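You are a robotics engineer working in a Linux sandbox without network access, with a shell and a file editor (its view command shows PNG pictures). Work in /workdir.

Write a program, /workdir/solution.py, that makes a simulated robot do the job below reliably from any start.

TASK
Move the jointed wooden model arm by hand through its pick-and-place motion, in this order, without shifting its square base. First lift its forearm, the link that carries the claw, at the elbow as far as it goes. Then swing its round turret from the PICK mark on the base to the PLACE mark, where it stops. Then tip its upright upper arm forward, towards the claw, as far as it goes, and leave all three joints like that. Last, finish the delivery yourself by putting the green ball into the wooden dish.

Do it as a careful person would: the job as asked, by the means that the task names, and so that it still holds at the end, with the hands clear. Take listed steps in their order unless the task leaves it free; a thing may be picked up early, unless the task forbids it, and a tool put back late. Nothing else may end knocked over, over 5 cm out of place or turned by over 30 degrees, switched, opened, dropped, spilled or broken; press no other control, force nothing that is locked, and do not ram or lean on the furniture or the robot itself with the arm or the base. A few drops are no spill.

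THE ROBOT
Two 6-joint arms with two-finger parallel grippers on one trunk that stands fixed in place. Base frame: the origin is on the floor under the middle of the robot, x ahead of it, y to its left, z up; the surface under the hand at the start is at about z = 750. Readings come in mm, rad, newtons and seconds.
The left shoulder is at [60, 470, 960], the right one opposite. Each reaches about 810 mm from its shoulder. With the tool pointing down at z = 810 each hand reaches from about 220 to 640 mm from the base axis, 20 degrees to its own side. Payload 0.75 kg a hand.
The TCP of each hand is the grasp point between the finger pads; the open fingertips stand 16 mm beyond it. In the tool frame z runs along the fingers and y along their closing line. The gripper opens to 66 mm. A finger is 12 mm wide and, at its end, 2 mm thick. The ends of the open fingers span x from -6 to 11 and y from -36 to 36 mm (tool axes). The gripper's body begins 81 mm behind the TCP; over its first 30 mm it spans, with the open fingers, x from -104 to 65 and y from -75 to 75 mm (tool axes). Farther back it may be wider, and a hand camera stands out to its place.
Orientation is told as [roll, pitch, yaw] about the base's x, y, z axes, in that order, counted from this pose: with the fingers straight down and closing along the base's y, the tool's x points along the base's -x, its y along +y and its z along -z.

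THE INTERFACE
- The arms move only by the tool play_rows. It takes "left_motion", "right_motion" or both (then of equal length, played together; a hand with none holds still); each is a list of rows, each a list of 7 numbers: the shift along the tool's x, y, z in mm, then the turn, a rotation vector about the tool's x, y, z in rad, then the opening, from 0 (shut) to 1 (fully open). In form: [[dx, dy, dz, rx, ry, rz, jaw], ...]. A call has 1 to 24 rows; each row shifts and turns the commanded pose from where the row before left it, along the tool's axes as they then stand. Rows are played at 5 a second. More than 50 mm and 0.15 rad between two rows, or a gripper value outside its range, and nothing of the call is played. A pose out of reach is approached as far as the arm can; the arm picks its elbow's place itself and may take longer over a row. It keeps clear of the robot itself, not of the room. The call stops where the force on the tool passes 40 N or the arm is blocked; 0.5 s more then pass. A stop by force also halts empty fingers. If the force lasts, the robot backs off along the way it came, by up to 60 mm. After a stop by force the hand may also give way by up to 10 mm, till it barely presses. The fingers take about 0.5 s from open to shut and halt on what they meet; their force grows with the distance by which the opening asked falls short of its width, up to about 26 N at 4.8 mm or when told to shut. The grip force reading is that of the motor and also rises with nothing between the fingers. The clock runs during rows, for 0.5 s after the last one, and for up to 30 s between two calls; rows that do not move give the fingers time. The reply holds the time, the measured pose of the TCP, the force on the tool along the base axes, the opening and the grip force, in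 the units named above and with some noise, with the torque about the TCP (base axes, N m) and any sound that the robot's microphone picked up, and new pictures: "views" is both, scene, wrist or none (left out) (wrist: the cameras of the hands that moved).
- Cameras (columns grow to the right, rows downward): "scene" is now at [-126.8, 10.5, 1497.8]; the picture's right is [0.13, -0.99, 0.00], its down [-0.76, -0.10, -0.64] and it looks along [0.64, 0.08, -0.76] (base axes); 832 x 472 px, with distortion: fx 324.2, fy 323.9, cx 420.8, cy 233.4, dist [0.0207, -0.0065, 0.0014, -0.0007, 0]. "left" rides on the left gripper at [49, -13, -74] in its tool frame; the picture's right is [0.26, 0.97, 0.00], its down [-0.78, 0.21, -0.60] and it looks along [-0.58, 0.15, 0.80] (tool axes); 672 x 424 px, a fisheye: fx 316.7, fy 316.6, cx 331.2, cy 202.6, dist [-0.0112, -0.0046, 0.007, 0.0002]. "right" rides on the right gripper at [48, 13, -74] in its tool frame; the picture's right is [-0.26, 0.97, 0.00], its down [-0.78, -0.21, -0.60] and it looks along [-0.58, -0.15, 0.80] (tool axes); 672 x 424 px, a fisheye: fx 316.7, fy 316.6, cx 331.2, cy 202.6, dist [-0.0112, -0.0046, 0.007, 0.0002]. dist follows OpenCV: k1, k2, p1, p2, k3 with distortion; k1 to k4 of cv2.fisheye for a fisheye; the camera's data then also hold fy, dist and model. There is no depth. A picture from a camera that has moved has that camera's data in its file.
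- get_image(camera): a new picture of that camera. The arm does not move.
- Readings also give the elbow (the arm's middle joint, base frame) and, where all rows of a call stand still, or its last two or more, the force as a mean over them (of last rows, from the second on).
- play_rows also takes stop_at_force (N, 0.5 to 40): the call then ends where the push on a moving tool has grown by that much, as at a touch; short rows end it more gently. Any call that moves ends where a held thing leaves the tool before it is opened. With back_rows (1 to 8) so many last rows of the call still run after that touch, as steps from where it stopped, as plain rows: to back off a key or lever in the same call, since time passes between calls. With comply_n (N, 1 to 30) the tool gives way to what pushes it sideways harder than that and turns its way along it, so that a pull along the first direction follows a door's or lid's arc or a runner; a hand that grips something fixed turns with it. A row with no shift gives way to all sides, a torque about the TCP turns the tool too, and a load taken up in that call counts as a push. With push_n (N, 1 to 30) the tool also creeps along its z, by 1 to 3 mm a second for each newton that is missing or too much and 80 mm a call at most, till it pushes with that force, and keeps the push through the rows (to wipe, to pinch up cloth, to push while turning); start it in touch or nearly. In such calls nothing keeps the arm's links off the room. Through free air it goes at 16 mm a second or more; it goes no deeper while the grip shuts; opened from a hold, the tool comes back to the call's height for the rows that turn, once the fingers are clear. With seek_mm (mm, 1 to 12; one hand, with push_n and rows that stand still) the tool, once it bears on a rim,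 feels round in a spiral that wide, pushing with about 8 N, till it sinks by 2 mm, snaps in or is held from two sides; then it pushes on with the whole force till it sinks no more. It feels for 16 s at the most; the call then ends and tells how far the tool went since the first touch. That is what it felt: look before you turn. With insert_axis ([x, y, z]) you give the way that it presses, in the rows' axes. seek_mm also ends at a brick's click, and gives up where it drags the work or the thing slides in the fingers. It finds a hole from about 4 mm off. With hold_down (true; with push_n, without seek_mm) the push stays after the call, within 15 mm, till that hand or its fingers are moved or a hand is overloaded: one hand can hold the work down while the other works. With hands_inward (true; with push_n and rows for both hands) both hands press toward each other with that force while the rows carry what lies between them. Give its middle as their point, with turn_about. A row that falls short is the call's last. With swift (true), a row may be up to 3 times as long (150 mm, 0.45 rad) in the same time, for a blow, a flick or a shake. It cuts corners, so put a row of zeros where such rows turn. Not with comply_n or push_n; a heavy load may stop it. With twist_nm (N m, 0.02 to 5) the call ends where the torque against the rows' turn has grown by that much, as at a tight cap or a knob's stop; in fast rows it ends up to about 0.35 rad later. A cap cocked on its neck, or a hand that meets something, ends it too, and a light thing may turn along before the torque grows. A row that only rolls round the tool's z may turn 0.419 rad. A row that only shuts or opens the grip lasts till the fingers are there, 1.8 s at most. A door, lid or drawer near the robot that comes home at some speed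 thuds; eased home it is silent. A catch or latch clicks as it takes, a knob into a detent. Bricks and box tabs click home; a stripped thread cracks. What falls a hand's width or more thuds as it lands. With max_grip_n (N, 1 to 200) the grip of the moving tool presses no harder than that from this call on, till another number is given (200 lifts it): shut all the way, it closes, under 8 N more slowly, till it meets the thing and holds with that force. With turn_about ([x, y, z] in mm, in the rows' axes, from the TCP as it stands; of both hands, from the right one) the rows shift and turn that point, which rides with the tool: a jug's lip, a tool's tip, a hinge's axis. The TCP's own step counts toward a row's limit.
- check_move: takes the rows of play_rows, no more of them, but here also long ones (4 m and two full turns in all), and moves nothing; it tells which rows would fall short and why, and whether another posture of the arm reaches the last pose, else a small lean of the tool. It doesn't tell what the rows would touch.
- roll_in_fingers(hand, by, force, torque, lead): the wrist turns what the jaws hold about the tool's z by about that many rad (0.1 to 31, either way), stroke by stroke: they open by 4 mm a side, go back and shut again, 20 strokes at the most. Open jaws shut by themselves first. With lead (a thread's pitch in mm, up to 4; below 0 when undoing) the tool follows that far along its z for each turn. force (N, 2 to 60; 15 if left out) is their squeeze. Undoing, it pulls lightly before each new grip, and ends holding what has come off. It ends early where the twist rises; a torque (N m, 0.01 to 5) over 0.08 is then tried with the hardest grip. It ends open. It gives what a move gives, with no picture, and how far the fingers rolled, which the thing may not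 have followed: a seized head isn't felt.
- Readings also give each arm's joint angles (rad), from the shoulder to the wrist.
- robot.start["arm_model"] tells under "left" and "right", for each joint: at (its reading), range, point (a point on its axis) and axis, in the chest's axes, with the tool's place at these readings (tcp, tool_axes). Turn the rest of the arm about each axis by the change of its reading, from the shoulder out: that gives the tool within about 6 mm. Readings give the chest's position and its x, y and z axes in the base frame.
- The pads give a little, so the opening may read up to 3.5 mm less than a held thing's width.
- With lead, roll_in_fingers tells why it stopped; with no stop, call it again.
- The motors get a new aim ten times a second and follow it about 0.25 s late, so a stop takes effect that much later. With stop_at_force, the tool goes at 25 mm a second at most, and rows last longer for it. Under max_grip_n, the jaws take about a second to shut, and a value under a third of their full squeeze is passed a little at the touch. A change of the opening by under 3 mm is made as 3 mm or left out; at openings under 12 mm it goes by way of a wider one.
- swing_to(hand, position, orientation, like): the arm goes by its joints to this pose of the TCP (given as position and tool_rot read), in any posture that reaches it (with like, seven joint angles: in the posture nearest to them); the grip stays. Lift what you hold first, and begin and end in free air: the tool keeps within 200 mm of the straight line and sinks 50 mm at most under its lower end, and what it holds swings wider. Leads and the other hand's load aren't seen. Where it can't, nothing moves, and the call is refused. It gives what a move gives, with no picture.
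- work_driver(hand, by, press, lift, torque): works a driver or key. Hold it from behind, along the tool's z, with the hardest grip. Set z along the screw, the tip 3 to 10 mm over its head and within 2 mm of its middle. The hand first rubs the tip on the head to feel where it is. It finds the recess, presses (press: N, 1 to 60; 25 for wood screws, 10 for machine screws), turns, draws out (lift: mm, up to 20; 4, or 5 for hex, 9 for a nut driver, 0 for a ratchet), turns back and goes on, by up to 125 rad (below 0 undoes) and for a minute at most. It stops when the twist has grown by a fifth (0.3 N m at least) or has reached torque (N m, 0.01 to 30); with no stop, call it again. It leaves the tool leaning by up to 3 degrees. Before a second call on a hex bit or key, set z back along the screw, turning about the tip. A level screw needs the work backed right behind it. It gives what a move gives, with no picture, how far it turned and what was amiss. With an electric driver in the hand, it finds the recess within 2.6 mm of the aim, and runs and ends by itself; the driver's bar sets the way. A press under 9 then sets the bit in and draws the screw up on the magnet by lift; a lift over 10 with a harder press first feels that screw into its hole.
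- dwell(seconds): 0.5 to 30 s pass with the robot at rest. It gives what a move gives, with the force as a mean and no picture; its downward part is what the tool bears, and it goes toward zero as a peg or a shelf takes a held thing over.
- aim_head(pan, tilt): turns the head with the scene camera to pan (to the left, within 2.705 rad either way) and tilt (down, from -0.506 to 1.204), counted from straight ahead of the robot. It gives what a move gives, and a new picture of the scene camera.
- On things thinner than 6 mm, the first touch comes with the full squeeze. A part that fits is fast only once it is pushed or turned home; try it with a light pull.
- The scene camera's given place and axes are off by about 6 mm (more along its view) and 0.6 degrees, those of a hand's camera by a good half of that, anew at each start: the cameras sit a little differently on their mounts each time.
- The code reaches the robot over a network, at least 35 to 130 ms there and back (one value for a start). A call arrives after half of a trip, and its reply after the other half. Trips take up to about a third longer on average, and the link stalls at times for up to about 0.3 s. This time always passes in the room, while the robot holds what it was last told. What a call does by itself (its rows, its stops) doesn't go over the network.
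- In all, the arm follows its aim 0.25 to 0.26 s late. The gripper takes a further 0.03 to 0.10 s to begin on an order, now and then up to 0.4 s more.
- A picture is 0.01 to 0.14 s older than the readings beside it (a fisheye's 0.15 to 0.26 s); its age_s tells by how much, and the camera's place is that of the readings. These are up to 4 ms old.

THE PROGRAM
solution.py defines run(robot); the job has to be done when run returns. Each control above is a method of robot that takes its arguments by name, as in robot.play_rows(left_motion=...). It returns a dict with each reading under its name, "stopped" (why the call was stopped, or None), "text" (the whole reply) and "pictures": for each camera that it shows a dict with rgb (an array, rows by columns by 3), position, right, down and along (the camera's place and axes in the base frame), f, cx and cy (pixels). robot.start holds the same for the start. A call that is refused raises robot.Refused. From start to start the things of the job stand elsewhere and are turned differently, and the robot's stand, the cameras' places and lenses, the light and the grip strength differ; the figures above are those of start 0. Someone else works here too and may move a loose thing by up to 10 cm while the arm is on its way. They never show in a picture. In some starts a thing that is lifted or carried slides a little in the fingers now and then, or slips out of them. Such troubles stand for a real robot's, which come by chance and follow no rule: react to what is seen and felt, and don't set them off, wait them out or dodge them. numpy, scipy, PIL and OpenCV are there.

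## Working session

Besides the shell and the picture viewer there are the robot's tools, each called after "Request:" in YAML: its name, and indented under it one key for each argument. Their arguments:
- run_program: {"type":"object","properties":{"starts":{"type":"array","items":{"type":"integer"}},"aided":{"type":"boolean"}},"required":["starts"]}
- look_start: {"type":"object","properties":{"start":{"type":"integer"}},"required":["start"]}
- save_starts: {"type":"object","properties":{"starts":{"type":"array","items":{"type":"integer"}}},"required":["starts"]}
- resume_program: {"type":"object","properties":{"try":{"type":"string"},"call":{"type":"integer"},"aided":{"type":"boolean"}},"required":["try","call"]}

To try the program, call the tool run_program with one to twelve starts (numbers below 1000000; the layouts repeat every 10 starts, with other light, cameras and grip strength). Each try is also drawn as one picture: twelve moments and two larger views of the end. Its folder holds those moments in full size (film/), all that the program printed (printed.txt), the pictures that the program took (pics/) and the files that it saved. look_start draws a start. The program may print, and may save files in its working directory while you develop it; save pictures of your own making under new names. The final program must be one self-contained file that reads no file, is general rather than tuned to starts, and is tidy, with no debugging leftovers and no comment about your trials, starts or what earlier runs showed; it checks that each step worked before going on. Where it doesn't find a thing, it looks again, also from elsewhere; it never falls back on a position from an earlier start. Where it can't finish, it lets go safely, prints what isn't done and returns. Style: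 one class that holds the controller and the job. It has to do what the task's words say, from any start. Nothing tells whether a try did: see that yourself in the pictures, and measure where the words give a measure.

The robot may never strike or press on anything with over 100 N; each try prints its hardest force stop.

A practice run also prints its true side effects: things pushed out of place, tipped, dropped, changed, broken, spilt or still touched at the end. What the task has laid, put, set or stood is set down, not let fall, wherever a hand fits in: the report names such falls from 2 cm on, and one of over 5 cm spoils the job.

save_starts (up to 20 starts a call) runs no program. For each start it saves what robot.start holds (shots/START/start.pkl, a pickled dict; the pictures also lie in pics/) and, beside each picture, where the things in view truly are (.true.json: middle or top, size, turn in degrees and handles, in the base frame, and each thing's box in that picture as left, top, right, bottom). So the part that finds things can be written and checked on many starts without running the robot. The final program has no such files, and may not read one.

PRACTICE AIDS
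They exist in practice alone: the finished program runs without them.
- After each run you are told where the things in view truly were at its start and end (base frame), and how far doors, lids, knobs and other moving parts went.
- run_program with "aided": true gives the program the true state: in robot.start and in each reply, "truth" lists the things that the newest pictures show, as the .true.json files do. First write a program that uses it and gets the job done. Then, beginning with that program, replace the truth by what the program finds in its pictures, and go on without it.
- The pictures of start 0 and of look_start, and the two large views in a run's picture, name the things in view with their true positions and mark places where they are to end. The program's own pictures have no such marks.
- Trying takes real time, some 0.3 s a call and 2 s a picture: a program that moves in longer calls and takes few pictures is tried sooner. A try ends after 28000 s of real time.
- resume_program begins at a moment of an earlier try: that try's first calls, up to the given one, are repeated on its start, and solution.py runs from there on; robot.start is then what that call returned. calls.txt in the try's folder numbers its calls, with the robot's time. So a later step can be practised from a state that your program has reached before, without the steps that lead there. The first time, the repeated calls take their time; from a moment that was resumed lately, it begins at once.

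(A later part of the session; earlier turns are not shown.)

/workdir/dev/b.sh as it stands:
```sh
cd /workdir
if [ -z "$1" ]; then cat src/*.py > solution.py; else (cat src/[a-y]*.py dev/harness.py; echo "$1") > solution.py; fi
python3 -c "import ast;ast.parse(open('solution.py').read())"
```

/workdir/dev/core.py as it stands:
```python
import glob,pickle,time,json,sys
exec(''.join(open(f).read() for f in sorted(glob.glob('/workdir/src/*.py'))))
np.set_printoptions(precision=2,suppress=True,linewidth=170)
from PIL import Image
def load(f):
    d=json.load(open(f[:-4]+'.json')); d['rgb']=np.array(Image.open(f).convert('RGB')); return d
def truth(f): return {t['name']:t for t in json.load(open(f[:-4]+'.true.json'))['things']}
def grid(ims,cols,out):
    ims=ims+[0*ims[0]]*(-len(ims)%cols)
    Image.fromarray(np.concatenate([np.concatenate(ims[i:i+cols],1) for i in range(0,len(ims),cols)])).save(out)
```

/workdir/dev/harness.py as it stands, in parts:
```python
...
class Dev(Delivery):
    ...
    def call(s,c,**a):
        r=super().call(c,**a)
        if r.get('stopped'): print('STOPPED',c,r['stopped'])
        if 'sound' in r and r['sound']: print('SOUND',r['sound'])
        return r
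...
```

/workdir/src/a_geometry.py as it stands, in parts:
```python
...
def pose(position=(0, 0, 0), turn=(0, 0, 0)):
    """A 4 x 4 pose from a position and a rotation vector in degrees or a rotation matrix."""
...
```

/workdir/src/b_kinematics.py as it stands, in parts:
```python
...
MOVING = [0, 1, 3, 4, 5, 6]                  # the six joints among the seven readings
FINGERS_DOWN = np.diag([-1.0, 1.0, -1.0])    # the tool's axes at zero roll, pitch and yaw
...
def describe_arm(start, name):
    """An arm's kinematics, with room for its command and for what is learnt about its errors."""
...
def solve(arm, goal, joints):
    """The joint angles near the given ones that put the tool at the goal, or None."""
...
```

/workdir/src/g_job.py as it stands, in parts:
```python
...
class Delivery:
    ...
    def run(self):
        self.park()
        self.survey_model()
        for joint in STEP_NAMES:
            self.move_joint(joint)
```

```bash
cd /workdir && cat runs/012_start1/printed.txt | sed 's/, 777.0//; s/\.0,/,/g' | cut -c1-150 | head -115
```

```text
obs 3 True [586.8 111.9 749.7 -90.   -0.2   5.1  21.7] [-0.3  5.  21.6] [0, 5, 21.9, [590, 110.0], -90, 0]
obs 4 True [589.5 110.1 747.7 -90.2   0.    5.2  21.8] [-0.3  5.  21.7] [0, 5, 21.9, [590, 110.0], -90, 0]
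obs 5 True [588.9 110.5 747.5 -90.    0.1   5.4  22. ] [-0.9  5.3 22.1] [0, 5, 21.9, [590, 110.0], -90, 0]
obs 6 True [589.6 110.4 748.9 -90.2   0.    5.5  21.9] [-1.5  5.2 21. ] [0, 5, 21.9, [590, 110.0], -90, 0]
obs 7 True [590.2 109.4 748.9 -90.1   0.    5.3  21.8] [-0.3  6.2 21.9] [0, 5, 21.9, [590, 110.0], -90, 0]
obs 8 True [590.2 109.3 749.  -90.1   1.1   5.3  22.1] [ 2.3  4.6 21.9] [0, 5, 21.9, [590, 110.0], -90, 0]
obs 9 True [589.8 109.2 750.  -90.    0.9   5.   22. ] [ 0.4  3.2 20.8] [0, 5, 21.9, [590, 110.0], -90, 0]
offsets [-0.3  0.  -0.3  1.1  0.5  1.3] [ 3.8 -1.5 -3.7 -0.2  0.  -0.1] [ 1.2 -1.5 -3.4] t 54.1
pinch True [ 0.1 -0.1  0.8 -0.3 -0.1  0.1] 14.4 [0.1, 5, 22.5, [590, 110.0], -90, 0] t 66.0
    [-0.3 -0.2  0.8  1.9 -0.4 -0.1] [  3 -39  -2   6   2  28] 14.4 [0.5, 5, 22.7, [590, 110.0], -90, 0] 
    [-0.4 -0.4  0.4  1.9 -0.3 -0.1] [  3 -40 -20  11   3  30] 14.4 [0.6, 5, 24, [590, 110.0], -90, 0] 
    [-0.3 -0.3  0.5  1.7 -0.1  0.2] [  1 -41 -15   6   6  36] 14.4 [0.4, 5, 25.6, [590, 110.0], -90, 0] 
    [-0.1 -0.6  0.3  1.9 -0.   0.2] [ -4 -43   6   0   7  43] 14.4 [0.4, 5, 26.9, [590, 110.0], -90, 0] 
    [-0.5 -0.5  0.2  2.  -0.2 -0.3] [ -3 -40  -2   8   4  32] 14.4 [0.8, 5, 28.2, [590, 110.0], -90, 0] 
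    [ 0.5 -0.3  1.2  0.9  0.3  0.2] [ -4 -41 -10  -8   2  33] 14.4 [0.1, 5, 30.8, [590, 110.0], -90, 0] 
    [-0.1 -0.2  0.6  1.6 -0.2 -0.2] [ -3 -39  -2  10  -7  26] 14.4 [0.3, 5, 31.6, [590, 110.0], -90, 0] 
    [-0.3 -0.5  0.   1.9 -0.3 -0.2] [ -3 -41  -5   8  -6  30] 14.4 [0.3, 5, 32.7, [590, 110.0], -90, 0] 
    [ 0.2 -0.4  0.3  1.9 -0.1 -0.2] [ -2 -40  -5   8   3  34] 14.4 [0.3, 5, 34.2, [590, 110.0], -90, 0] 
    [ 0.1 -0.5  0.2  1.7 -0.2 -0.2] [ -2 -41  -2  13   2  27] 14.4 [0.3, 5, 35.9, [590, 110.0], -90, 0] 
    [ 0.3 -0.4  0.3  1.7 -0.1 -0. ] [ -2 -42   2  10   2  33] 14.4 [0.2, 5, 37.4, [590, 110.0], -90, 0] 
    [-0.5 -0.4  1.1  1.1  0.1 -0.3] [ -2 -35  -6  11  -4  21] 14.4 [0.5, 5, 39.5, [590, 110.0], -90, 0] 
    [ 0.2  0.1  1.2  0.9 -0.1  0.1] [ -2  -5 -12   7  -6  23] 14.4 [0.1, 5, 41.3, [590, 110.0], -90, 0] 
    [ 0.3 -0.6  0.2  1.9 -0.1  0.1] [ -2 -42   4   2   6  40] 14.4 [0.1, 5, 41.8, [590, 110.0], -90, 0] 
    [ 0.2 -0.6  0.   1.9 -0.1  0.1] [ -4 -44   8  -1   7  42] 14.4 [-0, 5, 43.1, [590, 110.0], -90, 0] 
    [ 0.1 -0.6 -0.1  2.  -0.2  0.1] [ -4 -46   9   2   9  37] 14.4 [0.1, 5, 44.6, [590, 110.0], -90, 0] 
    [-0.  -0.9  0.2  1.8  0.  -0.2] [ -4 -44   8   2   4  36] 14.4 [0.3, 5, 46.3, [590, 110.0], -90, 0] 
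    [-0.7 -0.5  1.   1.4 -0.  -0.4] [ -4 -39   0   7 -11  23] 14.4 [0.4, 5, 48.3, [589, 110.0], -90, 0] 
    [-0.7 -0.6  0.9  1.5 -0.3 -0.1] [ -6 -38 -14  13  -6  26] 14.0 [0.3, 5, 49.9, [589, 110.0], -90, 0] 
    [-0.7 -0.9  0.4  2.  -0.2 -0.1] [ -7 -42   4  13   7  37] 14.0 [0.2, 5, 50, [589, 110.0], -90, 0] 
    [-0.7 -0.9  0.3  1.9 -0.2 -0.1] [ -7 -42   5  14   8  35] 14.4 [0.2, 5, 50, [589, 110.0], -90, 0] 
    [-0.7 -0.9  0.3  2.4 -0.1 -0.2] [ -8 -40   3  16   6  43] 14.4 [0.2, 5, 50, [589, 110.0], -90, 0] 
    [-0.4 -0.6  0.3  2.4 -0.  -0.2] [ -8  -4 -15  14  -9  45] 14.8 [0, 5, 50, [589, 110.0], -90, 0] 
led 2 [0, 5, 50, [589, 110.0], -90, 0]
released [0, 5, 50, [589, 110.0], -90, 0]
obs 10 True [588.9 108.7 750.1 -90.5   0.3   5.1  49.9] [ 0.6  4.8 49.8] [0, 5, 50, [589, 110.0], -90, 0]
obs 11 True [588.9 108.8 749.8 -90.3  -0.3   4.9  49.4] [-3.1  3.7 45.8] [0, 5, 50, [589, 110.0], -90, 0]
pinch True [-0.4 -1.9  0.9  0.7 -0.7 -0.5] 14.0 [0, 5.4, 49.7, [589, 110.0], -90, 0] t 121.7
    [-0.3 -2.   1.2  1.6 -0.7 -0.5] [  1 -43 -12  32  -3  19] 14.0 [1, 5.4, 49.7, [589, 110.0], -90, 0] 
    [ 0.2 -2.   1.1  1.4 -1.  -0.7] [  2 -46 -13  32  -3   9] 14.0 [2.7, 5.4, 49.6, [589, 110.0], -90, 0] 
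    [-0.3 -1.8  1.2  1.5 -0.8 -1. ] [  4 -42 -20  36  -9   7] 14.0 [4.8, 5.4, 49.6, [589, 110.0], -90, 0] 
    [-0.  -2.2  0.9  1.6 -0.8 -0.7] [  4 -46 -12  27  -8  16] 14.0 [6.7, 5.4, 49.6, [589, 110.0], -90, 0] 
    [-0.2 -2.1  1.   1.6 -0.8 -0.8] [  4 -45 -14  29 -10  15] 14.0 [8.8, 5.4, 49.5, [589, 110.0], -90, 0] 
    [-0.4 -2.   1.   1.6 -0.9 -0.8] [  4 -45 -15  31 -10  13] 14.0 [10.8, 5.4, 49.5, [589, 110.0], -90, 0] 
    [ 0.  -2.2  1.   1.6 -0.9 -0.7] [  4 -47 -10  26 -10  18] 14.0 [12.4, 5.4, 49.5, [589, 110.0], -90, 0] 
    [-0.2 -2.1  0.9  1.6 -0.8 -0.8] [  4 -47 -11  27 -13  17] 14.0 [14.5, 5.5, 49.5, [589, 110.0], -90, 0] 
    [-0.4 -2.2  0.7  1.6 -0.7 -0.9] [  5 -46 -13  29 -18  15] 14.0 [16.6, 5.5, 49.5, [589, 110.0], -90, 0] 
    [-0.3 -2.1  0.8  1.6 -1.  -0.9] [  5 -48 -13  33 -12  13] 14.0 [18.6, 5.5, 49.4, [589, 110.0], -90, 0] 
    [-0.1 -2.3  0.7  1.6 -1.  -0.8] [  5 -50 -10  30 -13  16] 14.0 [20.3, 5.5, 49.4, [589, 110.0], -90, 0] 
    [ 0.1 -2.4  0.7  1.7 -0.7 -0.8] [  5 -49  -7  21 -22  24] 14.0 [21.9, 5.5, 49.4, [589, 110.0], -90, 0] 
    [-0.4 -2.4  0.7  1.6 -1.  -0.9] [  5 -49  -7  31 -22  15] 14.0 [24.3, 5.5, 49.4, [589, 110.0], -90, 0] 
    [-0.3 -2.4  0.5  1.7 -0.8 -1. ] [  6 -48  -6  31 -22  16] 14.0 [26.3, 5.5, 49.4, [589, 110.0], -90, 0] 
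    [-0.3 -2.4  0.5  1.7 -0.8 -1.2] [  7 -48  -4  37 -31  12] 14.0 [28.3, 5.5, 49.4, [589, 110.0], -90, 0] 
    [-0.3 -2.3  0.6  1.7 -0.8 -0.8] [  5 -48  -2  26 -29  21] 14.0 [30.1, 5.5, 49.4, [589, 110.0], -90, 0] 
    [-0.6 -2.   0.7  1.6 -0.9 -1.1] [  7 -46  -2  37 -27  12] 14.0 [32.5, 5.5, 49.4, [589, 110.0], -90, 0] 
    [-0.8 -1.9  0.4  1.6 -1.  -1.2] [  8 -46  -1  41 -25   8] 14.0 [34.6, 5.5, 49.4, [589, 110.0], -90, 0] 
    [-0.7 -2.2  0.8  1.6 -0.9 -1.4] [  9 -45   1  49 -29   1] 14.0 [36.3, 5.5, 49.4, [589, 110.0], -90, 0] 
    [-1.  -2.   0.6  1.8 -0.8 -1.2] [  7 -42   2  42 -34   9] 14.0 [38.5, 5.5, 49.4, [589, 110.0], -90, 0] 
    [-1.2 -1.7  0.3  1.8 -0.8 -1.4] [  9 -40   3  51 -33   0] 14.0 [40.7, 5.5, 49.3, [589, 110.0], -90, 0] 
    [-1.5 -1.6  0.5  2.  -0.8 -1.4] [  9 -34   4  53 -37   0] 14.0 [43, 5.5, 49.3, [589, 110.0], -90, 0] 
    [-1.7 -1.7 -0.   2.1 -1.3 -1.3] [  7   3   5  46 -29  13] 14.0 [45.1, 5.5, 48.9, [589, 110.0], -90, 0] 
    [-1.8 -1.9 -0.9  2.4 -1.6 -1.7] [ 10   3   8  60 -28  10] 14.0 [46.9, 5.6, 48.1, [589, 110.0], -90, 0] 
    [-1.8 -2.2 -1.   2.3 -1.8 -1.5] [  8   1  11  51 -24  18] 14.0 [48.5, 5.6, 48, [589, 110.0], -90, 0] 
    [-3.3 -1.5 -1.   2.7 -1.5 -1.8] [  9 -35  10  68 -33   5] 14.0 [51.6, 5.7, 48, [589, 110.0], -90, 0] 
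    [-3.8 -1.1 -0.9  2.6 -1.6 -1.7] [  9  10   7  63 -30   9] 14.0 [53.9, 5.7, 48, [589, 109.0], -90, 0] 
    [-0.6 -2.3  0.1  2.3 -1.5 -1.7] [ 10   6 -12  68 -33  -3] 14.0 [54.4, 5.6, 48, [589, 109, 778.0], -90, 0] 
    [-1.7 -1.5 -0.1  1.9 -1.5 -1.6] [  9   8  18  69 -25   0] 14.0 [56.7, 5.2, 48, [589, 109.0], -90, 0] 
    [-4.6 -1.7 -1.8  2.6 -2.1 -2. ] [  8  11  16  66 -21  14] 14.0 [59.6, 6.2, 47.9, [589, 109.0], -90, 0] 
    [-0.9 -1.9 -0.4  2.  -1.3 -1.5] [  8   9  -5  70 -29  -5] 14.0 [60.1, 5, 47.9, [589, 109.0], -90, 0] 
    [-3.6 -1.3 -1.2  2.3 -1.9 -1.9] [  8  13  21  65 -22   8] 14.0 [63.6, 5.9, 47.9, [589, 109.0], -90, 0] 
    [-1.8 -0.9 -0.7  1.9 -1.4 -1.8] [ 10  12   2  75 -22  -6] 14.0 [65, 5.2, 47.9, [589, 109.0], -90, 0] 
    [-3.6 -0.5 -1.   1.9 -1.7 -1.6] [  8  16  19  63 -19   9] 14.0 [68, 5.7, 47.9, [589, 109.0], -90, 0] 
    [-3.  -0.9 -1.2  2.2 -1.6 -1.8] [  8  16   5  66 -22  -1] 14.0 [69.8, 5.6, 47.9, [589, 109.0], -90, 0] 
    [-2.7 -0.7 -0.8  1.8 -1.7 -1.5] [  7  16   9  62 -21   7] 14.0 [71.3, 5.6, 47.9, [589, 109.0], -90, 0] 
    [-2.9 -1.1 -1.   1.9 -1.6 -1.5] [  5  17  10  63 -23   4] 14.0 [73.2, 5.6, 48, [589, 109.0], -90, 0] 
    [-2.9 -1.  -0.8  2.1 -1.7 -1.2] [  4  20   7  61 -29   6] 14.0 [75, 5.6, 48, [589, 109.0], -90, 0] 
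    [-2.8 -0.5 -0.8  2.3 -1.6 -1.6] [  6  19  13  73 -26  -4] 14.0 [77.4, 5.6, 48, [589, 109.0], -90, 0] 
    [-2.8 -0.9 -0.9  1.7 -1.6 -1.5] [  5  16  12  60 -20   4] 14.0 [79.1, 5.6, 48, [589, 109.0], -90, 0] 
    [-2.8 -0.4 -0.9  1.6 -1.6 -1.8] [  6  14  17  64 -14   1] 14.0 [81.4, 5.6, 48.1, [589, 109.0], -90, 0] 
    [-2.6 -0.6 -0.6  1.9 -1.6 -1.4] [  4  18  13  62 -20   0] 14.0 [83.1, 5.6, 48.1, [589, 109.0], -90, 0] 
    [-2.5 -0.3 -0.5  1.7 -1.5 -1.6] [  5  16  17  63 -17  -2] 14.0 [85.2, 5.5, 48.1, [589, 109.0], -90, 0] 
    [-2.2 -0.1 -0.5  1.8 -1.4 -1.7] [  6  14  21  66 -14  -7] 14.0 [87.4, 5.5, 48.2, [589, 109.0], -90, 0] 
    [-2.4 -0.2 -0.4  1.5 -1.4 -1.3] [  4  16  14  55 -14   0] 14.0 [89, 5.5, 48.2, [589, 109.0], -90, 0] 
    [-2.2 -1.3 -0.4  1.6 -1.3 -1.1] [  1  16  15  53 -19  -2] 14.0 [90, 5.4, 48.2, [589, 109.0], -90, 0] 
    [-2.7 -2.2 -0.1  1.5 -1.4 -1.6] [ -1  12  24  56 -14  -6] 14.0 [90, 5.3, 48.3, [588, 110.0], -91, 0] 
    [-2.8 -2.1 -0.2  1.4 -1.2 -1.7] [ -2  11  39  55  -6 -13] 14.0 [90, 5.4, 48.3, [588, 110.0], -91, 0] 
    [-3.  -1.5  1.1  1.9 -1.8 -1.7] [ -3 -33  38  66  -7  -6] 14.0 [90, 5.6, 50, [588, 110.0], -91, 0] 
    [-2.7 -1.3  1.2  1.6 -2.6 -1.5] [-3 18 34 57 -7 14] 14.0 [90, 5.6, 50, [588, 110.0], -91, 0] 
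led 0 [90, 5.6, 50, [588, 110.0], -91, 0]
released [89.9, 5.6, 50, [588, 110.0], -91, 0]
obs 12 True [586.9 109.9 749.8 -91.1  89.5   5.5  49.7] [90.5  5.6 50.1] [89.9, 5.6, 50, [588, 110.0], -91, 0]
obs 13 True [586.6 109.7 749.5 -91.1  89.7   5.6  49.7] [88.4  5.3 48. ] [89.9, 5.6, 50, [588, 110.0], -91, 0]
pinch True [-4.2 -0.2 -0.2  2.3 -0.5 -1.9] 14.0 [90, 7, 49.5, [588, 110.0], -91, 0] t 194.2
    [-2.4 -0.3  1.   1.8 -1.2 -1.5] [ 10   7  34  63  -8 -19] 14.0 [89.9, 7.1, 49.5, [588, 110.0], -91, 0] 
    [-0.4 -0.8  1.2  1.5 -0.9 -1.4] [ 10   4  42  58  -8 -25] 14.0 [89.7, 7.6, 48.6, [588, 110.0], -91, 0] 
    [-1.1 -0.4  1.1  2.  -1.  -1.6] [ 11 -43  41  69 -11 -29] 14.0 [90, 9.2, 48.8, [587, 110.0], -91, 0] 
    [-2.3 -0.2  1.2  2.2 -0.8 -1.5] [ 10 -35  32  69 -16 -29] 14.0 [90, 11, 49.3, [587, 110.0], -92, 0] 
    [-1.8 -0.1  1.   1.8 -1.  -1.7] [ 11   9  37  66 -13 -25] 14.0 [90, 12.4, 49.3, [587, 110.0], -92, 0] 
    [-1.7 -0.4  1.   1.1 -0.8 -1.6] [ 11   7  36  54  -7 -19] 14.0 [89.8, 13.9, 49.2, [587, 110.0], -92, 0] 
    [-1.5  0.   1.4  1.9 -0.8 -1.3] [ 11 -31  32  63 -15 -27] 14.0 [90, 15.2, 49.2, [587, 110.0], -92, 0] 
    [-2.2  0.1  0.7  1.7 -1.  -1.5] [ 11  13  31  62 -13 -19] 14.0 [90, 17, 49.2, [587, 110.0], -92, 0] 
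    [-2.   0.5  0.7  1.5 -1.  -1.6] [ 12  15  32  60 -11 -19] 14.0 [90, 18.5, 49.2, [587, 110.0], -92, 0] 
    [-2.4  0.3 -0.   1.3 -1.1 -1.7] [ 12  14  32  57  -6 -13] 14.0 [90, 20.2, 49.1, [587, 110.0], -92, 0] 
    [-3.3  0.5 -0.7  1.3 -1.2 -1.9] [12 14 31 60 -4 -9] 14.0 [89.9, 22.2, 49.1, [587, 110.0], -92, 0] 
    [-2.9  0.2 -0.8  1.2 -1.3 -1.8] [12 13 32 58 -1 -6] 14.0 [89.8, 23.5, 48.8, [587, 110.0], -92, 0] 
    [-3.   0.2 -1.2  1.3 -1.3 -1.9] [12 13 32 60  0 -7] 14.0 [89.8, 25.1, 48.7, [587, 110.0], -92, 0] 
    [-2.9  0.2 -1.3  1.6 -1.3 -2. ] [ 12  14  35  67   0 -13] 14.0 [89.9, 26.5, 48.6, [587, 110.0], -92, 0] 
    [-3.6  0.1 -2.4  1.5 -1.8 -1.8] [11 14 28 60 -1  4] 14.0 [89.8, 28.5, 48.6, [587, 110.0], -92, 0] 
    [-3.5  0.4 -2.6  1.6 -1.2 -1.8] [ 11  15  27  61 -12  -7] 14.4 [89.9, 30, 48.5, [587, 110.0], -92, 0] 
    [-1.1  0.6  0.1  1.4 -0.8 -1.6] [ 14  16  34  61 -14 -21] 14.0 [90, 30, 48.2, [586, 110.0], -92, 0] 
    [-0.4  1.5  1.4  1.2 -1.2 -1.3] [ 15  19  31  55 -14 -11] 14.0 [90, 30, 46.5, [585, 108.0], -93, 0] 
    [ 0.4  1.6  2.5  1.1 -1.  -1.3] [ 16  19  33  54 -15 -18] 14.0 [90, 30, 46, [584, 108.0], -93, 0] 
    [ 0.2  1.8  2.1  1.1 -1.  -1.3] [ 16  19  32  54 -15 -16] 14.0 [90, 30, 45.9, [584, 108.0], -93, 0] 
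    [ 0.1  1.8  1.9  0.9 -2.4 -1.1] [ 16  19  29  49 -14  18] 14.0 [90, 30, 45.7, [584, 108.0], -93, 0] 
    [-0.1  1.9  2.   0.8 -2.8 -1.1] [ 16  19  27  47 -14  26] 14.4 [90, 30, 45.7, [584, 108.0], -93, 0] 
led 1 [90, 30, 45.7, [584, 108.0], -93, 0]
```

View /workdir/runs/012_start1/film.png

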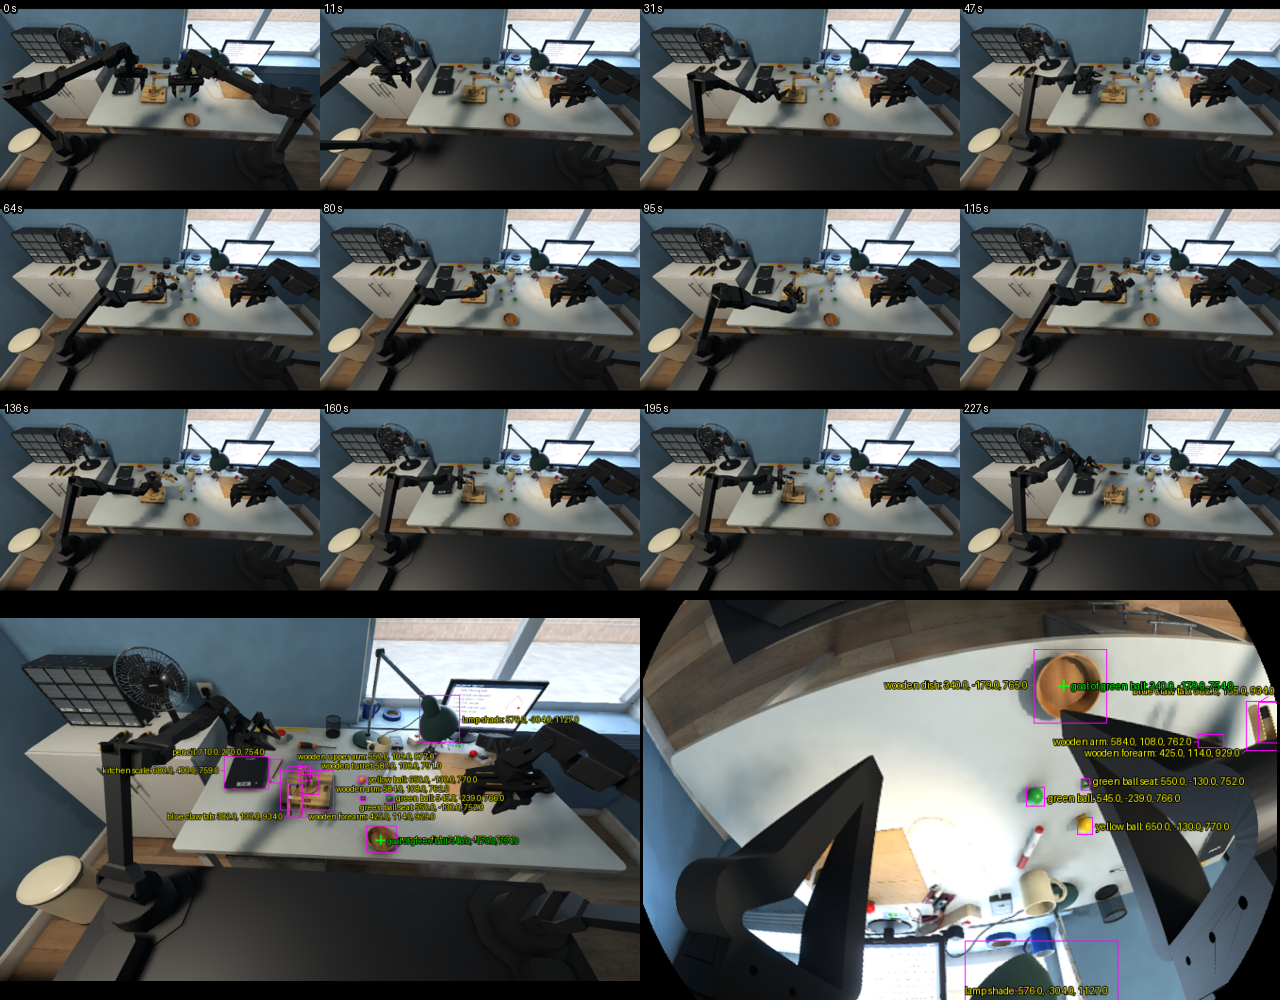

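```bash
cd /workdir && sed -n '20,32p;75,82p' runs/012_start1/calls.txt | cut -c1-330; python3 - <<'E'
exec(open('/workdir/dev/core.py').read())
np.set_printoptions(precision=0)
st=pickle.load(open(f'runs/011_start1/start.pkl','rb')); arm=describe_arm(st,'left')
for v in range(18):
    d=pickle.load(open(f'runs/011_start1/v{v:02d}_left.pkl','rb'))
    T=pose(d['left_position'],Rotation.from_euler('xyz',d['left_tool_rot']).as_matrix()@FINGERS_DOWN)
    q=solve(arm,T,np.array(d['left_joint angles'])[MOVING]); print(v,(solve(arm,pose(*d['cmd']),q)-q)*1000,end=' ; ')
print()
for v in range(1,16):
    d=pickle.load(open(f'runs/012_start1/p{v:02d}.pkl','rb')); a=d['arm']; q=d['joints']; print(v,a.name,(solve(a,a.command,q)-q)*1000,np.round(q,2).tolist(), np.abs(a.command[:3,:3]@a.command[:3,:3].T-np.eye(3)).max())
E
```

```text
20 26.4 s dwell
21 26.5 s get_image
22 29.5 s play_rows
23 30.8 s dwell
24 30.9 s get_image
25 36.7 s play_rows
26 42.1 s play_rows
27 45.9 s play_rows
28 47.2 s dwell
29 47.3 s get_image
30 49.0 s play_rows
31 50.3 s dwell
32 50.4 s get_image
75 108.2 s play_rows
76 113.6 s play_rows
77 115.4 s play_rows
78 116.9 s play_rows
79 117.7 s play_rows
80 118.5 s play_rows
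81 119.3 s play_rows
82 120.1 s play_rows
0 [ 2. -5. -2. -5. -7.  5.] ; 1 [ -2.  -4. -14.  -3. -10.  -4.] ; 2 [  1. -20.   0.  -5.  -0.  -2.] ; 3 [  2.  -6. -10.  -7.  -2.  -0.] ; 4 [  3. -46.   7.  -9.  -7.  12.] ; 5 [ -1. -43.   2.  -3.  -2.  -1.] ; 6 [ -2. -41.   2.  -1.  -1.  -7.] ; 7 [ -1. -39.  -2.   0.  -6.  -7.] ; 8 [ -3.  -4. -11.   3.  -8.  -7.] ; 9 [-0. -8. -7.  7. -2. -7.] ; 10 [  0. -23.   3.  -1.  -5.   1.] ; 11 [-3. -6. -9.  4. -9.  6.] ; 12 [ -3.  -5. -14.   6.  -7.   0.] ; 13 [ -2. -11.  -2.   6.  -1.   6.] ; 14 [ -2. -48. -11.   5.   3.  -7.] ; 15 [  3. -41.   4.   1.  -0.  -1.] ; 16 [  5.  -3. -13.   5.  -8.   6.] ; 17 [  3.  -6. -12.   1.  -3.  -1.] ; 
1 left [  4. -21.  -8.  -1.  -1.  -0.] [0.19, -0.39, 1.82, 0.01, 1.69, 0.19] 6.661338147750939e-16
2 right [  3. -19.  -8.  -3.  -4.   3.] [0.68, -0.49, 1.95, 0.01, 1.65, 0.68] 5.551115123125783e-16
3 left [ 1. -5. -1. -9. -2.  5.] [1.08, 0.46, 1.75, 1.5, -1.03, 2.16] 4.440892098500626e-16
4 left [ -3.  -7. -13.  -5.  -5.   2.] [1.03, 0.74, 1.57, 1.15, -1.17, 2.36] 6.661338147750939e-16
5 left [  2.  -4. -11.  -8.  -2.   2.] [1.04, 0.78, 1.46, 1.21, -1.16, 0.71] 4.440892098500626e-16
6 left [ -5. -37.   1.  -6. -15.   7.] [0.53, 0.48, 2.11, -0.33, -1.02, 2.23] 6.661338147750939e-16
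7 left [ -2.  -8. -12.   3.  -5.  -5.] [0.14, 0.85, 1.3, -1.53, -1.48, -2.18] 8.881784197001252e-16
8 left [ -3. -51.  -5.   4.  -2.  -1.] [0.07, 0.79, 1.17, -1.74, -1.46, -1.94] 1.1102230246251565e-15
9 left [  3. -35.   3.  10.  -4.  -6.] [0.44, 0.3, 2.12, -0.56, -0.74, -2.81] 8.17660824834545e-16
10 left [ 12. -35. -26.  39. -11.  17.] [1.07, 0.61, 1.74, 1.15, -1.21, 2.36] 1.5543122344752192e-15
11 left [ -8. -46. -13.  24.   5.  27.] [0.99, 0.41, 1.42, 2.12, -0.95, 1.37] 1.5543122344752192e-15
12 left [  3.   4.  39.  63.  -7. -50.] [0.08, 0.79, 1.35, -1.6, -1.52, -2.14] 1.7763568394002505e-15
13 left [ -6. -65.  67.  53.  31. -39.] [0.2, 0.6, 1.07, -2.23, -1.42, -1.57] 1.5543122344752192e-15
14 left [  3.  -0.  43.  64.  -6. -57.] [0.09, 0.79, 1.34, -1.6, -1.53, -2.13] 1.3322676295501878e-15
15 left [ -7. -65.  68.  55.  33. -41.] [0.2, 0.63, 1.04, -2.24, -1.45, -1.58] 1.1102230246251565e-15
```

```bash
cd /workdir && python3 - <<'E'
s=open('dev/harness.py').read()
s=s.replace("""        r=super().call(c,**a)
""","""        r=super().call(c,**a)
        s.__dict__.setdefault('log',[]).append((c,a,{k:v for k,v in r.items() if k!='pictures'},s.left.command.copy()))
""")
s+="""    def run(s):
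        try: super().run()
        finally: pickle.dump((s.left,s.log),open('log.pkl','wb'))
"""
open('dev/harness.py','w').write(s)
E
sh dev/b.sh "del STEP_NAMES[LEAN]
def run(robot): Dev(robot).run()"
```

```text
(no output)
```

Request:
run_program:
  starts: [1]
  aided: true

```text
start 1: the program ran to its end; ended at 205 s after 155 calls; force stops 0; side effects: none; picture: runs/013_start1/film.png
truly, at the start (base frame, mm): wooden forearm middle [593.0, -4.0, 946.0], turned to 21.9 degrees (shut 0.0, open 50.0); wooden turret middle [590.0, 113.0, 791.0], turned to 0.0 degrees (shut 0.0, open 90.0); wooden upper arm middle [590.0, 105.0, 884.0], turned to 25.0 degrees (shut 0.0, open 25.0); green ball middle [545.0, -239.0, 766.0], turned 172.0 degrees; wooden dish top [340.0, -179.0, 754.0], turned -176.0 degrees; upper wing nut middle [573.0, 100.0, 939.0], turned to -0.0 degrees (shut 0.0, open -180.0); blue claw tab middle [575.0, -47.0, 952.0], turned to -6.0 degrees (shut -6.0, open 16.0); wooden dish middle [340.0, -179.0, 765.0], turned -176.0 degrees; lower wing nut middle [567.0, 110.0, 830.0], turned to 0.0 degrees (shut 0.0, open -180.0); lamp shade middle [576.0, -304.0, 1127.0], turned to -0.0 degrees (shut 0.0, open -35.0); wooden arm middle [590.0, 110.0, 762.0], turned -90.0 degrees; green ball seat middle [550.0, -130.0, 752.0], turned -90.0 degrees
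truly, at the end (base frame, mm): wooden forearm middle [485.0, 112.0, 990.0], turned to 48.5 degrees (shut 0.0, open 50.0); wooden turret middle [590.0, 112.0, 791.0], turned to 89.9 degrees (shut 0.0, open 90.0); wooden upper arm middle [581.0, 112.0, 884.0], turned to 24.2 degrees (shut 0.0, open 25.0); green ball middle [545.0, -239.0, 766.0], turned 172.0 degrees; wooden dish top [340.0, -179.0, 754.0], turned -176.0 degrees; upper wing nut middle [576.0, 129.0, 939.0], turned to 0.0 degrees (shut 0.0, open -180.0); blue claw tab middle [448.0, 131.0, 1015.0], turned to -6.0 degrees (shut -6.0, open 16.0); lower wing nut middle [587.0, 136.0, 830.0], turned to 0.0 degrees (shut 0.0, open -180.0); kitchen scale tare button middle [599.0, 338.0, 769.0], slid to -0.0 (shut 0.0, open 2.0); wooden arm middle [587.0, 112.0, 762.0], turned -92.0 degrees; pencil middle [710.0, 270.0, 754.0], turned -10.0 degrees; kitchen scale middle [680.0, 400.0, 759.0], turned -85.0 degrees; lamp shade middle [576.0, -304.0, 1127.0], turned to -0.0 degrees (shut 0.0, open -35.0); wooden dish middle [340.0, -179.0, 765.0], turned -176.0 degrees; green ball seat middle [550.0, -130.0, 752.0], turned -90.0 degrees; yellow ball middle [650.0, -130.0, 770.0], turned -90.0 degrees
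truly, parts that move: wooden forearm turns from 0 (shut) to 50 (open) degrees: 21.9 at the start, 21.1 to 50 on the way, 48.5 at the end; wooden turret turns from 0 (shut) to 90 (open) degrees: 0 at the start, 0 to 90 on the way, 89.9 at the end; wooden upper arm turns from 0 (shut) to 25 (open) degrees: 25 at the start, 23.8 to 25 on the way, 24.2 at the end; upper wing nut turns from 0 (shut) to -180 (open) degrees: -0 at the start, -0 to -0 on the way, 0 at the end; blue claw tab turns from -6 (shut) to 16 (open) degrees: -6 at the start, -6 to -6 on the way, -6 at the end; lower wing nut turns from 0 (shut) to -180 (open) degrees: 0 at the start, 0 to 0 on the way, 0 at the end; lamp shade turns from 0 (shut) to -35 (open) degrees: -0 at the start, -0 to -0 on the way, -0 at the end; kitchen scale tare button slides from 0 (shut) to 2 (open) mm: -0 at the start, -0 to -0 on the way, -0 at the end
obs 3 True [586.7 111.7 749.7 -89.9  -0.1   5.3  21.8] [-0.1  5.2 21.7] [0.0, 5.0, 21.9, [590.0, 110.0, 777.0], -90.0, 0]
obs 4 True [590.  109.8 747.6 -90.2   0.1   5.4  21.9] [-0.1  5.2 21.8] [0.0, 5.0, 21.9, [590.0, 110.0, 777.0], -90.0, 0]
obs 5 True [589.5 110.4 747.2 -90.1   0.1   5.5  22. ] [-0.4  5.2 21.9] [0.0, 5.0, 21.9, [590.0, 110.0, 777.0], -90.0, 0]
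obs 6 True [590.  110.  748.4 -90.2   0.    5.5  21.9] [-1.5  5.2 21. ] [0.0, 5.0, 21.9, [590.0, 110.0, 777.0], -90.0, 0]
obs 7 True [590.4 109.2 748.4 -90.1   0.    5.4  21.8] [-0.   6.3 21.9] [0.0, 5.0, 21.9, [590.0, 110.0, 777.0], -90.0, 0]
obs 8 True [590.3 109.1 748.6 -90.   -0.1   5.3  21.8] [-0.1  5.2 21.8] [0.0, 5.0, 21.9, [590.0, 110.0, 777.0], -90.0, 0]
obs 9 True [589.9 109.  749.7 -90.    0.    5.1  21.7] [-0.1  3.1 20.3] [0.0, 5.0, 21.9, [590.0, 110.0, 777.0], -90.0, 0]
offsets [-0.3  0.1 -0.4  1.1  0.5  1.3] [ 3.9 -1.5 -3.9 -0.2  0.  -0.1] [ 1.2 -1.5 -3.4] t 53.6
pinch True [ 0.4 -1.1  0.1  0.4 -0.4  0. ] 14.0 [-0.0, 5.0, 21.1, [590.0, 110.0, 777.0], -90.0, 0] t 63.9
led 2 [0.7, 5.0, 50.0, [590.0, 110.0, 777.0], -90.0, 0]
released [0.7, 5.0, 50.0, [590.0, 110.0, 777.0], -90.0, 0]
obs 10 True [589.5 108.9 749.7 -90.2   0.4   5.   49.6] [ 0.4  5.  49.6] [0.7, 5.0, 50.0, [590.0, 110.0, 777.0], -90.0, 0]
obs 11 True [589.5 109.  749.6 -90.    0.    4.8  49.2] [-2.7  4.1 45.7] [0.7, 5.0, 50.0, [590.0, 110.0, 777.0], -90.0, 0]
pinch True [ 0.9 -1.5  1.2  0.3 -0.1 -0.2] 13.7 [0.7, 5.1, 49.7, [590.0, 110.0, 777.0], -90.0, 0] t 117.8
led 0 [90.0, 5.7, 49.1, [590.0, 110.0, 777.0], -90.0, 0]
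released [89.8, 5.9, 48.9, [590.0, 110.0, 777.0], -90.0, 0]
obs 12 True [588.9 109.7 749.8 -90.1  87.    5.7  47.7] [87.   6.2 48. ] [89.8, 5.9, 48.9, [590.0, 110.0, 777.0], -90.0, 0]
obs 13 True [588.5 109.3 749.4 -90.1  88.2   5.7  47.7] [88.3  5.6 46.9] [89.8, 5.9, 48.9, [590.0, 110.0, 777.0], -90.0, 0]
pinch True [ 0.7 -1.2  0.5 -0.2  0.1  0.3] 13.7 [89.7, 6.2, 48.1, [590.0, 110.0, 777.0], -90.0, 0] t 185.9
led 0 [90.0, 5.8, 48.4, [587.0, 112.0, 777.0], -92.0, 0]
released [89.9, 5.8, 48.5, [587.0, 112.0, 777.0], -92.0, 0]
obs 14 True [585.6 111.9 749.6 -91.8  89.2   5.7  48.1] [89.7  5.9 48.4] [89.9, 5.8, 48.5, [587.0, 112.0, 777.0], -92.0, 0]
obs 15 True [585.3 111.  749.1 -91.8  90.    5.5  48.2] [89.1  5.  46.7] [89.9, 5.8, 48.5, [587.0, 112.0, 777.0], -92.0, 0]
```

```bash
cd /workdir && cat > dev/h2.py <<'E'
exec(open('/workdir/dev/core.py').read())
np.set_printoptions(precision=0)
arm,log=pickle.load(open(sys.argv[1]+'/log.pkl','rb'))
def rd(d): return pose(d['left_position'],Rotation.from_euler('xyz',d['left_tool_rot']).as_matrix()@FINGERS_DOWN)
H={'vec':lambda r:pose(r[:3],np.degrees(r[3:6])),
   'round3':lambda r:pose(np.round(r[:3],1),np.degrees(np.round(r[3:6],3))),
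   'euler':lambda r:pose(r[:3],Rotation.from_euler('xyz',r[3:6]).as_matrix()),
   'EULER':lambda r:pose(r[:3],Rotation.from_euler('XYZ',r[3:6]).as_matrix()),
   'turnfirst':lambda r:pose(turn=np.degrees(r[3:6]))@pose(r[:3])}
C=None
for i,(c,a,r,cmd) in enumerate(log):
    if c=='swing_to' and a['hand']=='left': C={k:cmd.copy() for k in H}
    if c=='play_rows' and 'left_motion' in a and C:
        for k in H:
            for row in a['left_motion']: C[k]=C[k]@H[k](np.array(row))
        q=solve(arm,rd(r),np.array(r['left_joint angles'])[MOVING])
        extra=[l for l in r['text'].split('\n') if not l.startswith(('left_','right_','chest','head','time','truth'))]
        if len(a['left_motion'])>1 or i%5==0: print(i,len(a['left_motion']),*[np.round((solve(arm,C[k],q)-q)*1000).astype(int) for k in sys.argv[2:]],np.round(q,1).tolist(),str(extra)[:150])
E
python3 dev/h2.py runs/013_start1 vec round3 euler
```

```text
12 2 [  2  -1   2 -15  -7  11] [  2  -1   2 -15  -6  12] [  2  -1   2 -15  -7  11] [1.1, 0.5, 1.7, 1.5, -1.0, 2.1] ["left joints allow a turn about the tool's z of: [5.061, -0.873]"]
15 4 [ -3  -4 -16 -11  -7   6] [ -3  -4 -17 -10  -7   5] [ -4  -5 -15 -12  -6   6] [1.0, 0.7, 1.6, 1.2, -1.2, 2.4] ["left joints allow a turn about the tool's z of: [5.411, -0.698]"]
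18 12 [  3  -4 -19   0  -2 -12] [  3  -4 -19   0  -3  -9] [  4  -4 -19   0  -3 -13] [1.0, 0.8, 1.5, 1.2, -1.2, 0.7] ["left joints allow a turn about the tool's z of: [3.665, -2.269]"]
21 11 [ -7 -40   2 -14  -6  11] [ -7 -35   1 -13 -15  11] [ -6 -30   1  -8 -30  -8] [0.5, 0.5, 2.1, -0.3, -1.0, 2.2] ["left joints allow a turn about the tool's z of: [5.236, -0.698]"]
24 24 [ -2  -6 -11   1  -8  -2] [ -3  -1 -12   6 -14  -8] [ -2  -8  -9   3  -5 -18] [0.3, 0.6, 1.9, -0.9, -1.1, 0.6] ["left joints allow a turn about the tool's z of: [3.491, -2.443]"]
25 24 [-3 -9 -6  2 -5 -6] [ -3  -5  -8   8 -10 -14] [ -2 -20  -3 -10  11  -8] [0.2, 0.7, 1.6, -1.3, -1.3, -1.1] ["left joints allow a turn about the tool's z of: [1.92, -4.014]"]
26 16 [ -2  -5 -18   0 -10  -1] [ -3  -4 -15   4  -9  -7] [ -2 -21 -13 -23   8   4] [0.1, 0.8, 1.3, -1.5, -1.5, -2.2] ["left joints allow a turn about the tool's z of: [0.873, -5.236]"]
29 4 [ -3 -47 -18   0  -9   5] [ -4 -48 -11   5  -7  -3] [  2 -63 -16 -24   7  14] [0.1, 0.8, 1.2, -1.7, -1.5, -1.9] ["left joints allow a turn about the tool's z of: [1.047, -4.887]"]
32 8 [  7 -40   7  20   4  -7] [  8 -36   9  32  -4 -18] [ 16 -50   3  26  39 -33] [0.4, 0.3, 2.1, -0.6, -0.7, -2.8] ["left joints allow a turn about the tool's z of: [0.175, -5.76]"]
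35 18 [  5  -4 -18   6  -8   7] [  3   0 -24   5 -10   9] [  5   2 -31  41   3 -59] [1.1, 0.8, 1.5, 1.2, -1.2, -2.3] ["left joints allow a turn about the tool's z of: [0.698, -5.236]"]
36 6 [ -2  -7 -10 -12   1   8] [ -3  -2 -18 -12  -2   9] [ -1   2 -20  24   9 -58] [1.0, 0.9, 1.2, 1.2, -1.1, -2.4] ["left joints allow a turn about the tool's z of: [0.524, -5.411]"]
37 4 [  0  -5 -19   6  -2  -2] [ -1   0 -28   7  -4  -3] [  0   5 -29  43   3 -70] [0.9, 1.0, 1.1, 1.2, -1.0, -2.5] ["left joints allow a turn about the tool's z of: [0.524, -5.411]"]
39 3 [  4 -12  -7  -4  -4   4] [  3  -7 -15  -3  -6   4] [  4  -1 -18  33   2 -63] [0.9, 1.0, 1.1, 1.2, -1.0, -2.5] ["left joints allow a turn about the tool's z of: [0.524, -5.411]"]
40 1 [  3 -45  10  14   4  35] [  2 -40   3  14   2  36] [  3 -32  -5  52   9 -35] [0.9, 1.0, 1.1, 1.2, -1.0, -2.5] ["left joints allow a turn about the tool's z of: [0.524, -5.411]"]
45 1 [ -8 -40 -10   3  -2  39] [ -9 -36 -17   5  -4  39] [ -7 -25 -30  43   4 -34] [0.9, 0.9, 1.1, 1.2, -1.0, -2.3] ["left joints allow a turn about the tool's z of: [0.698, -5.236]"]
50 1 [-10 -36 -10  11 -10  31] [-12 -33 -16  14 -11  31] [-10 -21 -32  52  -5 -44] [0.9, 0.9, 1.1, 1.2, -1.0, -2.2] ["left joints allow a turn about the tool's z of: [0.873, -5.236]"]
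55 1 [-11 -41  10  10   0  35] [-12 -38   3  14  -1  34] [-11 -26 -12  52   5 -41] [0.9, 0.9, 1.1, 1.2, -1.0, -2.1] ["left joints allow a turn about the tool's z of: [0.873, -5.061]"]
60 1 [-11 -36  -5   5   0  35] [-12 -32 -13   9  -2  33] [-10 -19 -30  48   5 -44] [0.9, 0.9, 1.1, 1.2, -1.0, -2.0] ["left joints allow a turn about the tool's z of: [1.047, -4.887]"]
63 3 [-9 -5  6 13 -3 49] [-10   0  -2  18  -5  47] [ -9   8 -11  55   2 -25] [0.9, 0.9, 1.2, 1.2, -1.0, -2.0] ["left joints allow a turn about the tool's z of: [1.047, -4.887]"]
64 8 [  4 -49   4   1  -8   7] [  3 -43  -5   3 -12   5] [  5 -38 -21  41   5 -69] [1.1, 0.7, 1.5, 1.3, -1.2, -1.8] ["left joints allow a turn about the tool's z of: [1.222, -4.887]"]
65 24 [  3 -46   3  -4  -6   5] [  2 -43  -6   7  -4   2] [  5 -40 -19  36  11 -70] [1.1, 0.6, 1.7, 1.2, -1.2, 1.5] ["left joints allow a turn about the tool's z of: [4.538, -1.396]"]
66 6 [  1 -46   7  -8  -8  11] [ -1 -43  -3   4  -7   8] [  3 -43 -14  32   9 -66] [1.1, 0.6, 1.7, 1.2, -1.2, 2.4] ["left joints allow a turn about the tool's z of: [5.411, -0.698]"]
69 7 [  0 -42 -21  10 -12  -8] [ -5 -39 -28  18 -14  -6] [   2    4 -101   55  -74  -83] [1.0, 0.4, 1.4, 2.1, -1.0, 1.4] ["left joints allow a turn about the tool's z of: [4.363, -1.571]"]
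72 24 [  6  -4   4 -14  -9  -4] [  3   0  -6  -6 -12  -6] [  5  12 -31  37 -12 -84] [1.0, 0.5, 1.5, 1.6, -1.0, -0.2] ["left joints allow a turn about the tool's z of: [2.793, -3.142]"]
73 24 [  5  -5 -11  -8  -8  -3] [  3   0 -23  -1 -10  -2] [  3  -9 -11  10  24 -49] [1.1, 0.7, 1.5, 1.2, -1.2, -1.9] ["left joints allow a turn about the tool's z of: [1.047, -4.887]"]
74 5 [ -1  -5 -15  -9   2   2] [ -4   1 -26  -2  -1   4] [ -3  -1 -19  13  30 -46] [1.0, 0.8, 1.3, 1.2, -1.1, -1.9] ["left joints allow a turn about the tool's z of: [1.047, -4.887]"]
75 4 [  0  -6 -18   3   0  -4] [ -3   0 -29   8  -4   0] [ -1   1 -26  30  26 -55] [0.9, 0.9, 1.2, 1.2, -1.0, -2.0] ["left joints allow a turn about the tool's z of: [1.047, -5.061]"]
77 3 [  5 -45  -7  -8  -5   8] [  2 -40 -16  -5  -9  13] [  4 -34 -22  21  23 -47] [0.9, 0.9, 1.1, 1.2, -1.0, -2.0] ["left joints allow a turn about the tool's z of: [1.047, -5.061]"]
80 1 [ -3 -42   7   2  -1  10] [ -5 -37  -1   5  -6  15] [ -4 -34  -5  32  32 -45] [0.9, 0.8, 1.3, 1.1, -0.9, -1.9] ["left joints allow a turn about the tool's z of: [1.047, -4.887]"]
85 1 [ -7 -37   9   1   2   8] [ -9 -32   2   5  -3  13] [ -9 -32  -2  29  45 -43] [0.9, 0.7, 1.4, 0.8, -0.8, -1.7] ["left joints allow a turn about the tool's z of: [1.396, -4.712]"]
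90 1 [ -9 -31  12  -1  -4  10] [-11 -26   6   6  -9  13] [-11 -29   0  16  50 -28] [0.8, 0.7, 1.6, 0.5, -0.7, -1.4] ["left joints allow a turn about the tool's z of: [1.571, -4.363]"]
95 1 [ -9 -26  10   3   2  13] [-10 -22   6  13  -2  11] [-11 -26  -3  -4  65   1] [0.7, 0.6, 1.7, 0.2, -0.7, -1.1] ["left joints allow a turn about the tool's z of: [1.92, -4.014]"]
100 1 [ -9 -24  13   1  -4  13] [-10 -20  10  14  -9   9] [-11 -26  -2 -34  59  33] [0.7, 0.6, 1.7, -0.2, -0.8, -0.8] ["left joints allow a turn about the tool's z of: [2.094, -3.84]"]
105 1 [-12  -1  -8  -4 -10  18] [-12   3 -10   9 -15  13] [-13  -3 -24 -58  46  62] [0.6, 0.6, 1.7, -0.6, -0.8, -0.6] ["left joints allow a turn about the tool's z of: [2.443, -3.491]"]
110 1 [-10   1  -8  -3  -4  17] [-10   5  -9  13  -8  10] [-11  -2 -25 -64  42  73] [0.5, 0.6, 1.7, -0.9, -0.9, -0.4] ["left joints allow a turn about the tool's z of: [2.618, -3.316]"]
115 1 [-9  4 -6 -5  1 16] [-9  7 -5 11 -1  7] [ -9   3 -26 -64  36  76] [0.4, 0.6, 1.6, -1.1, -1.1, -0.2] ["left joints allow a turn about the tool's z of: [2.793, -3.142]"]
120 1 [-11  10  -6  -9  -3  15] [-11  12  -4   4  -4   6] [-10  10 -28 -62  21  74] [0.4, 0.7, 1.5, -1.3, -1.2, -0.1] ["left joints allow a turn about the tool's z of: [2.967, -3.142]"]
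125 1 [-16   8   0 -16  -3  20] [-17  10   2  -4  -2  12] [-15  11 -24 -63  13  78] [0.3, 0.8, 1.4, -1.4, -1.3, -0.0] ["left joints allow a turn about the tool's z of: [2.967, -2.967]"]
128 3 [-1 -9  4  5 -2 -3] [ -2  -7   6  16  -1 -10] [  0  -8 -19 -43  15  54] [0.3, 0.8, 1.4, -1.5, -1.3, 0.1] ["left joints allow a turn about the tool's z of: [3.142, -2.967]"]
129 8 [ -3 -48   4  -1  -5  -5] [ -4 -46  12  11  -3 -16] [  0 -53 -25 -43  10  58] [0.1, 0.8, 1.5, -1.6, -1.5, 0.0] ["left joints allow a turn about the tool's z of: [2.967, -2.967]"]
130 16 [ -3  -8 -12   4  -1  -6] [ -4  -9   0  17   2 -14] [ -1 -10 -43 -38  12  54] [0.1, 0.8, 1.4, -1.5, -1.5, -2.2] ["left joints allow a turn about the tool's z of: [0.873, -5.236]"]
133 7 [  6 -48 -14  -8  -2   6] [  2 -52   0   2   7   3] [  21   -9 -104  -55  -45   75] [0.2, 0.6, 1.2, -2.2, -1.4, -1.6] ["left joints allow a turn about the tool's z of: [1.396, -4.538]"]
136 22 [ 1 -9  9 11 -6  5] [ 1 -9 21 28 -1 -5] [  5 -29   9 -10  38  37] [0.1, 0.7, 1.6, -1.5, -1.5, -0.2] ["left joints allow a turn about the tool's z of: [2.793, -3.142]"]
137 6 [ 4 -8 -7 10  3  3] [ 4 -8  1 28  8 -4] [  8 -15 -17 -15  46  36] [0.3, 0.7, 1.5, -1.4, -1.3, -0.1] ["left joints allow a turn about the tool's z of: [2.793, -3.142]"]
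138 4 [ 5 -8 -8 12  4  3] [ 4 -8 -2 30 10 -4] [  8 -10 -22 -16  47  36] [0.4, 0.7, 1.5, -1.4, -1.3, -0.1] ["left joints allow a turn about the tool's z of: [2.793, -3.142]"]
140 3 [  2 -42  -7   2  -1   3] [  1 -43  -1  19   5  -4] [  6 -42 -25 -27  42  38] [0.4, 0.7, 1.5, -1.4, -1.3, -0.1] ["left joints allow a turn about the tool's z of: [2.793, -3.142]"]
145 1 [-13  -3   9  -2   5  35] [-14  -4  16  14  11  29] [-11  -6  -4 -30  44  69] [0.3, 0.8, 1.4, -1.4, -1.3, -0.0] ["left joints allow a turn about the tool's z of: [2.967, -2.967]"]
147 3 [-14  -4   9 -18   7  51] [-14  -4  16  -1  13  45] [-12  -7  -4 -46  45  86] [0.3, 0.8, 1.4, -1.4, -1.3, -0.0] ["left hand out of reach, approached as far as the arm can: row 1 (row 1: the arm can't take that pose from this posture; short by 0.0 mm and 0.07 rad
148 8 [  0 -69   9 -20  21  82] [ -2 -71  22  -7  25  75] [  5 -84   2 -43  59 119] [0.1, 0.7, 1.5, -1.5, -1.6, -0.2] ["left joints allow a turn about the tool's z of: [2.793, -3.142]"]
149 16 [ -1 -33  10 -19  30  67] [ -3 -35  26  -6  34  60] [  1 -50  10 -41  66  98] [0.1, 0.8, 1.4, -1.5, -1.5, -2.3] ["left joints allow a turn about the tool's z of: [0.698, -5.236]"]
152 7 [  15   -3 -112  -51  -54  121] [  11   -6 -100  -42  -47  124] [  32   12 -160  -95  -56  186] [0.2, 0.5, 1.2, -2.2, -1.3, -1.7] ["left joints allow a turn about the tool's z of: [1.222, -4.712]"]
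```

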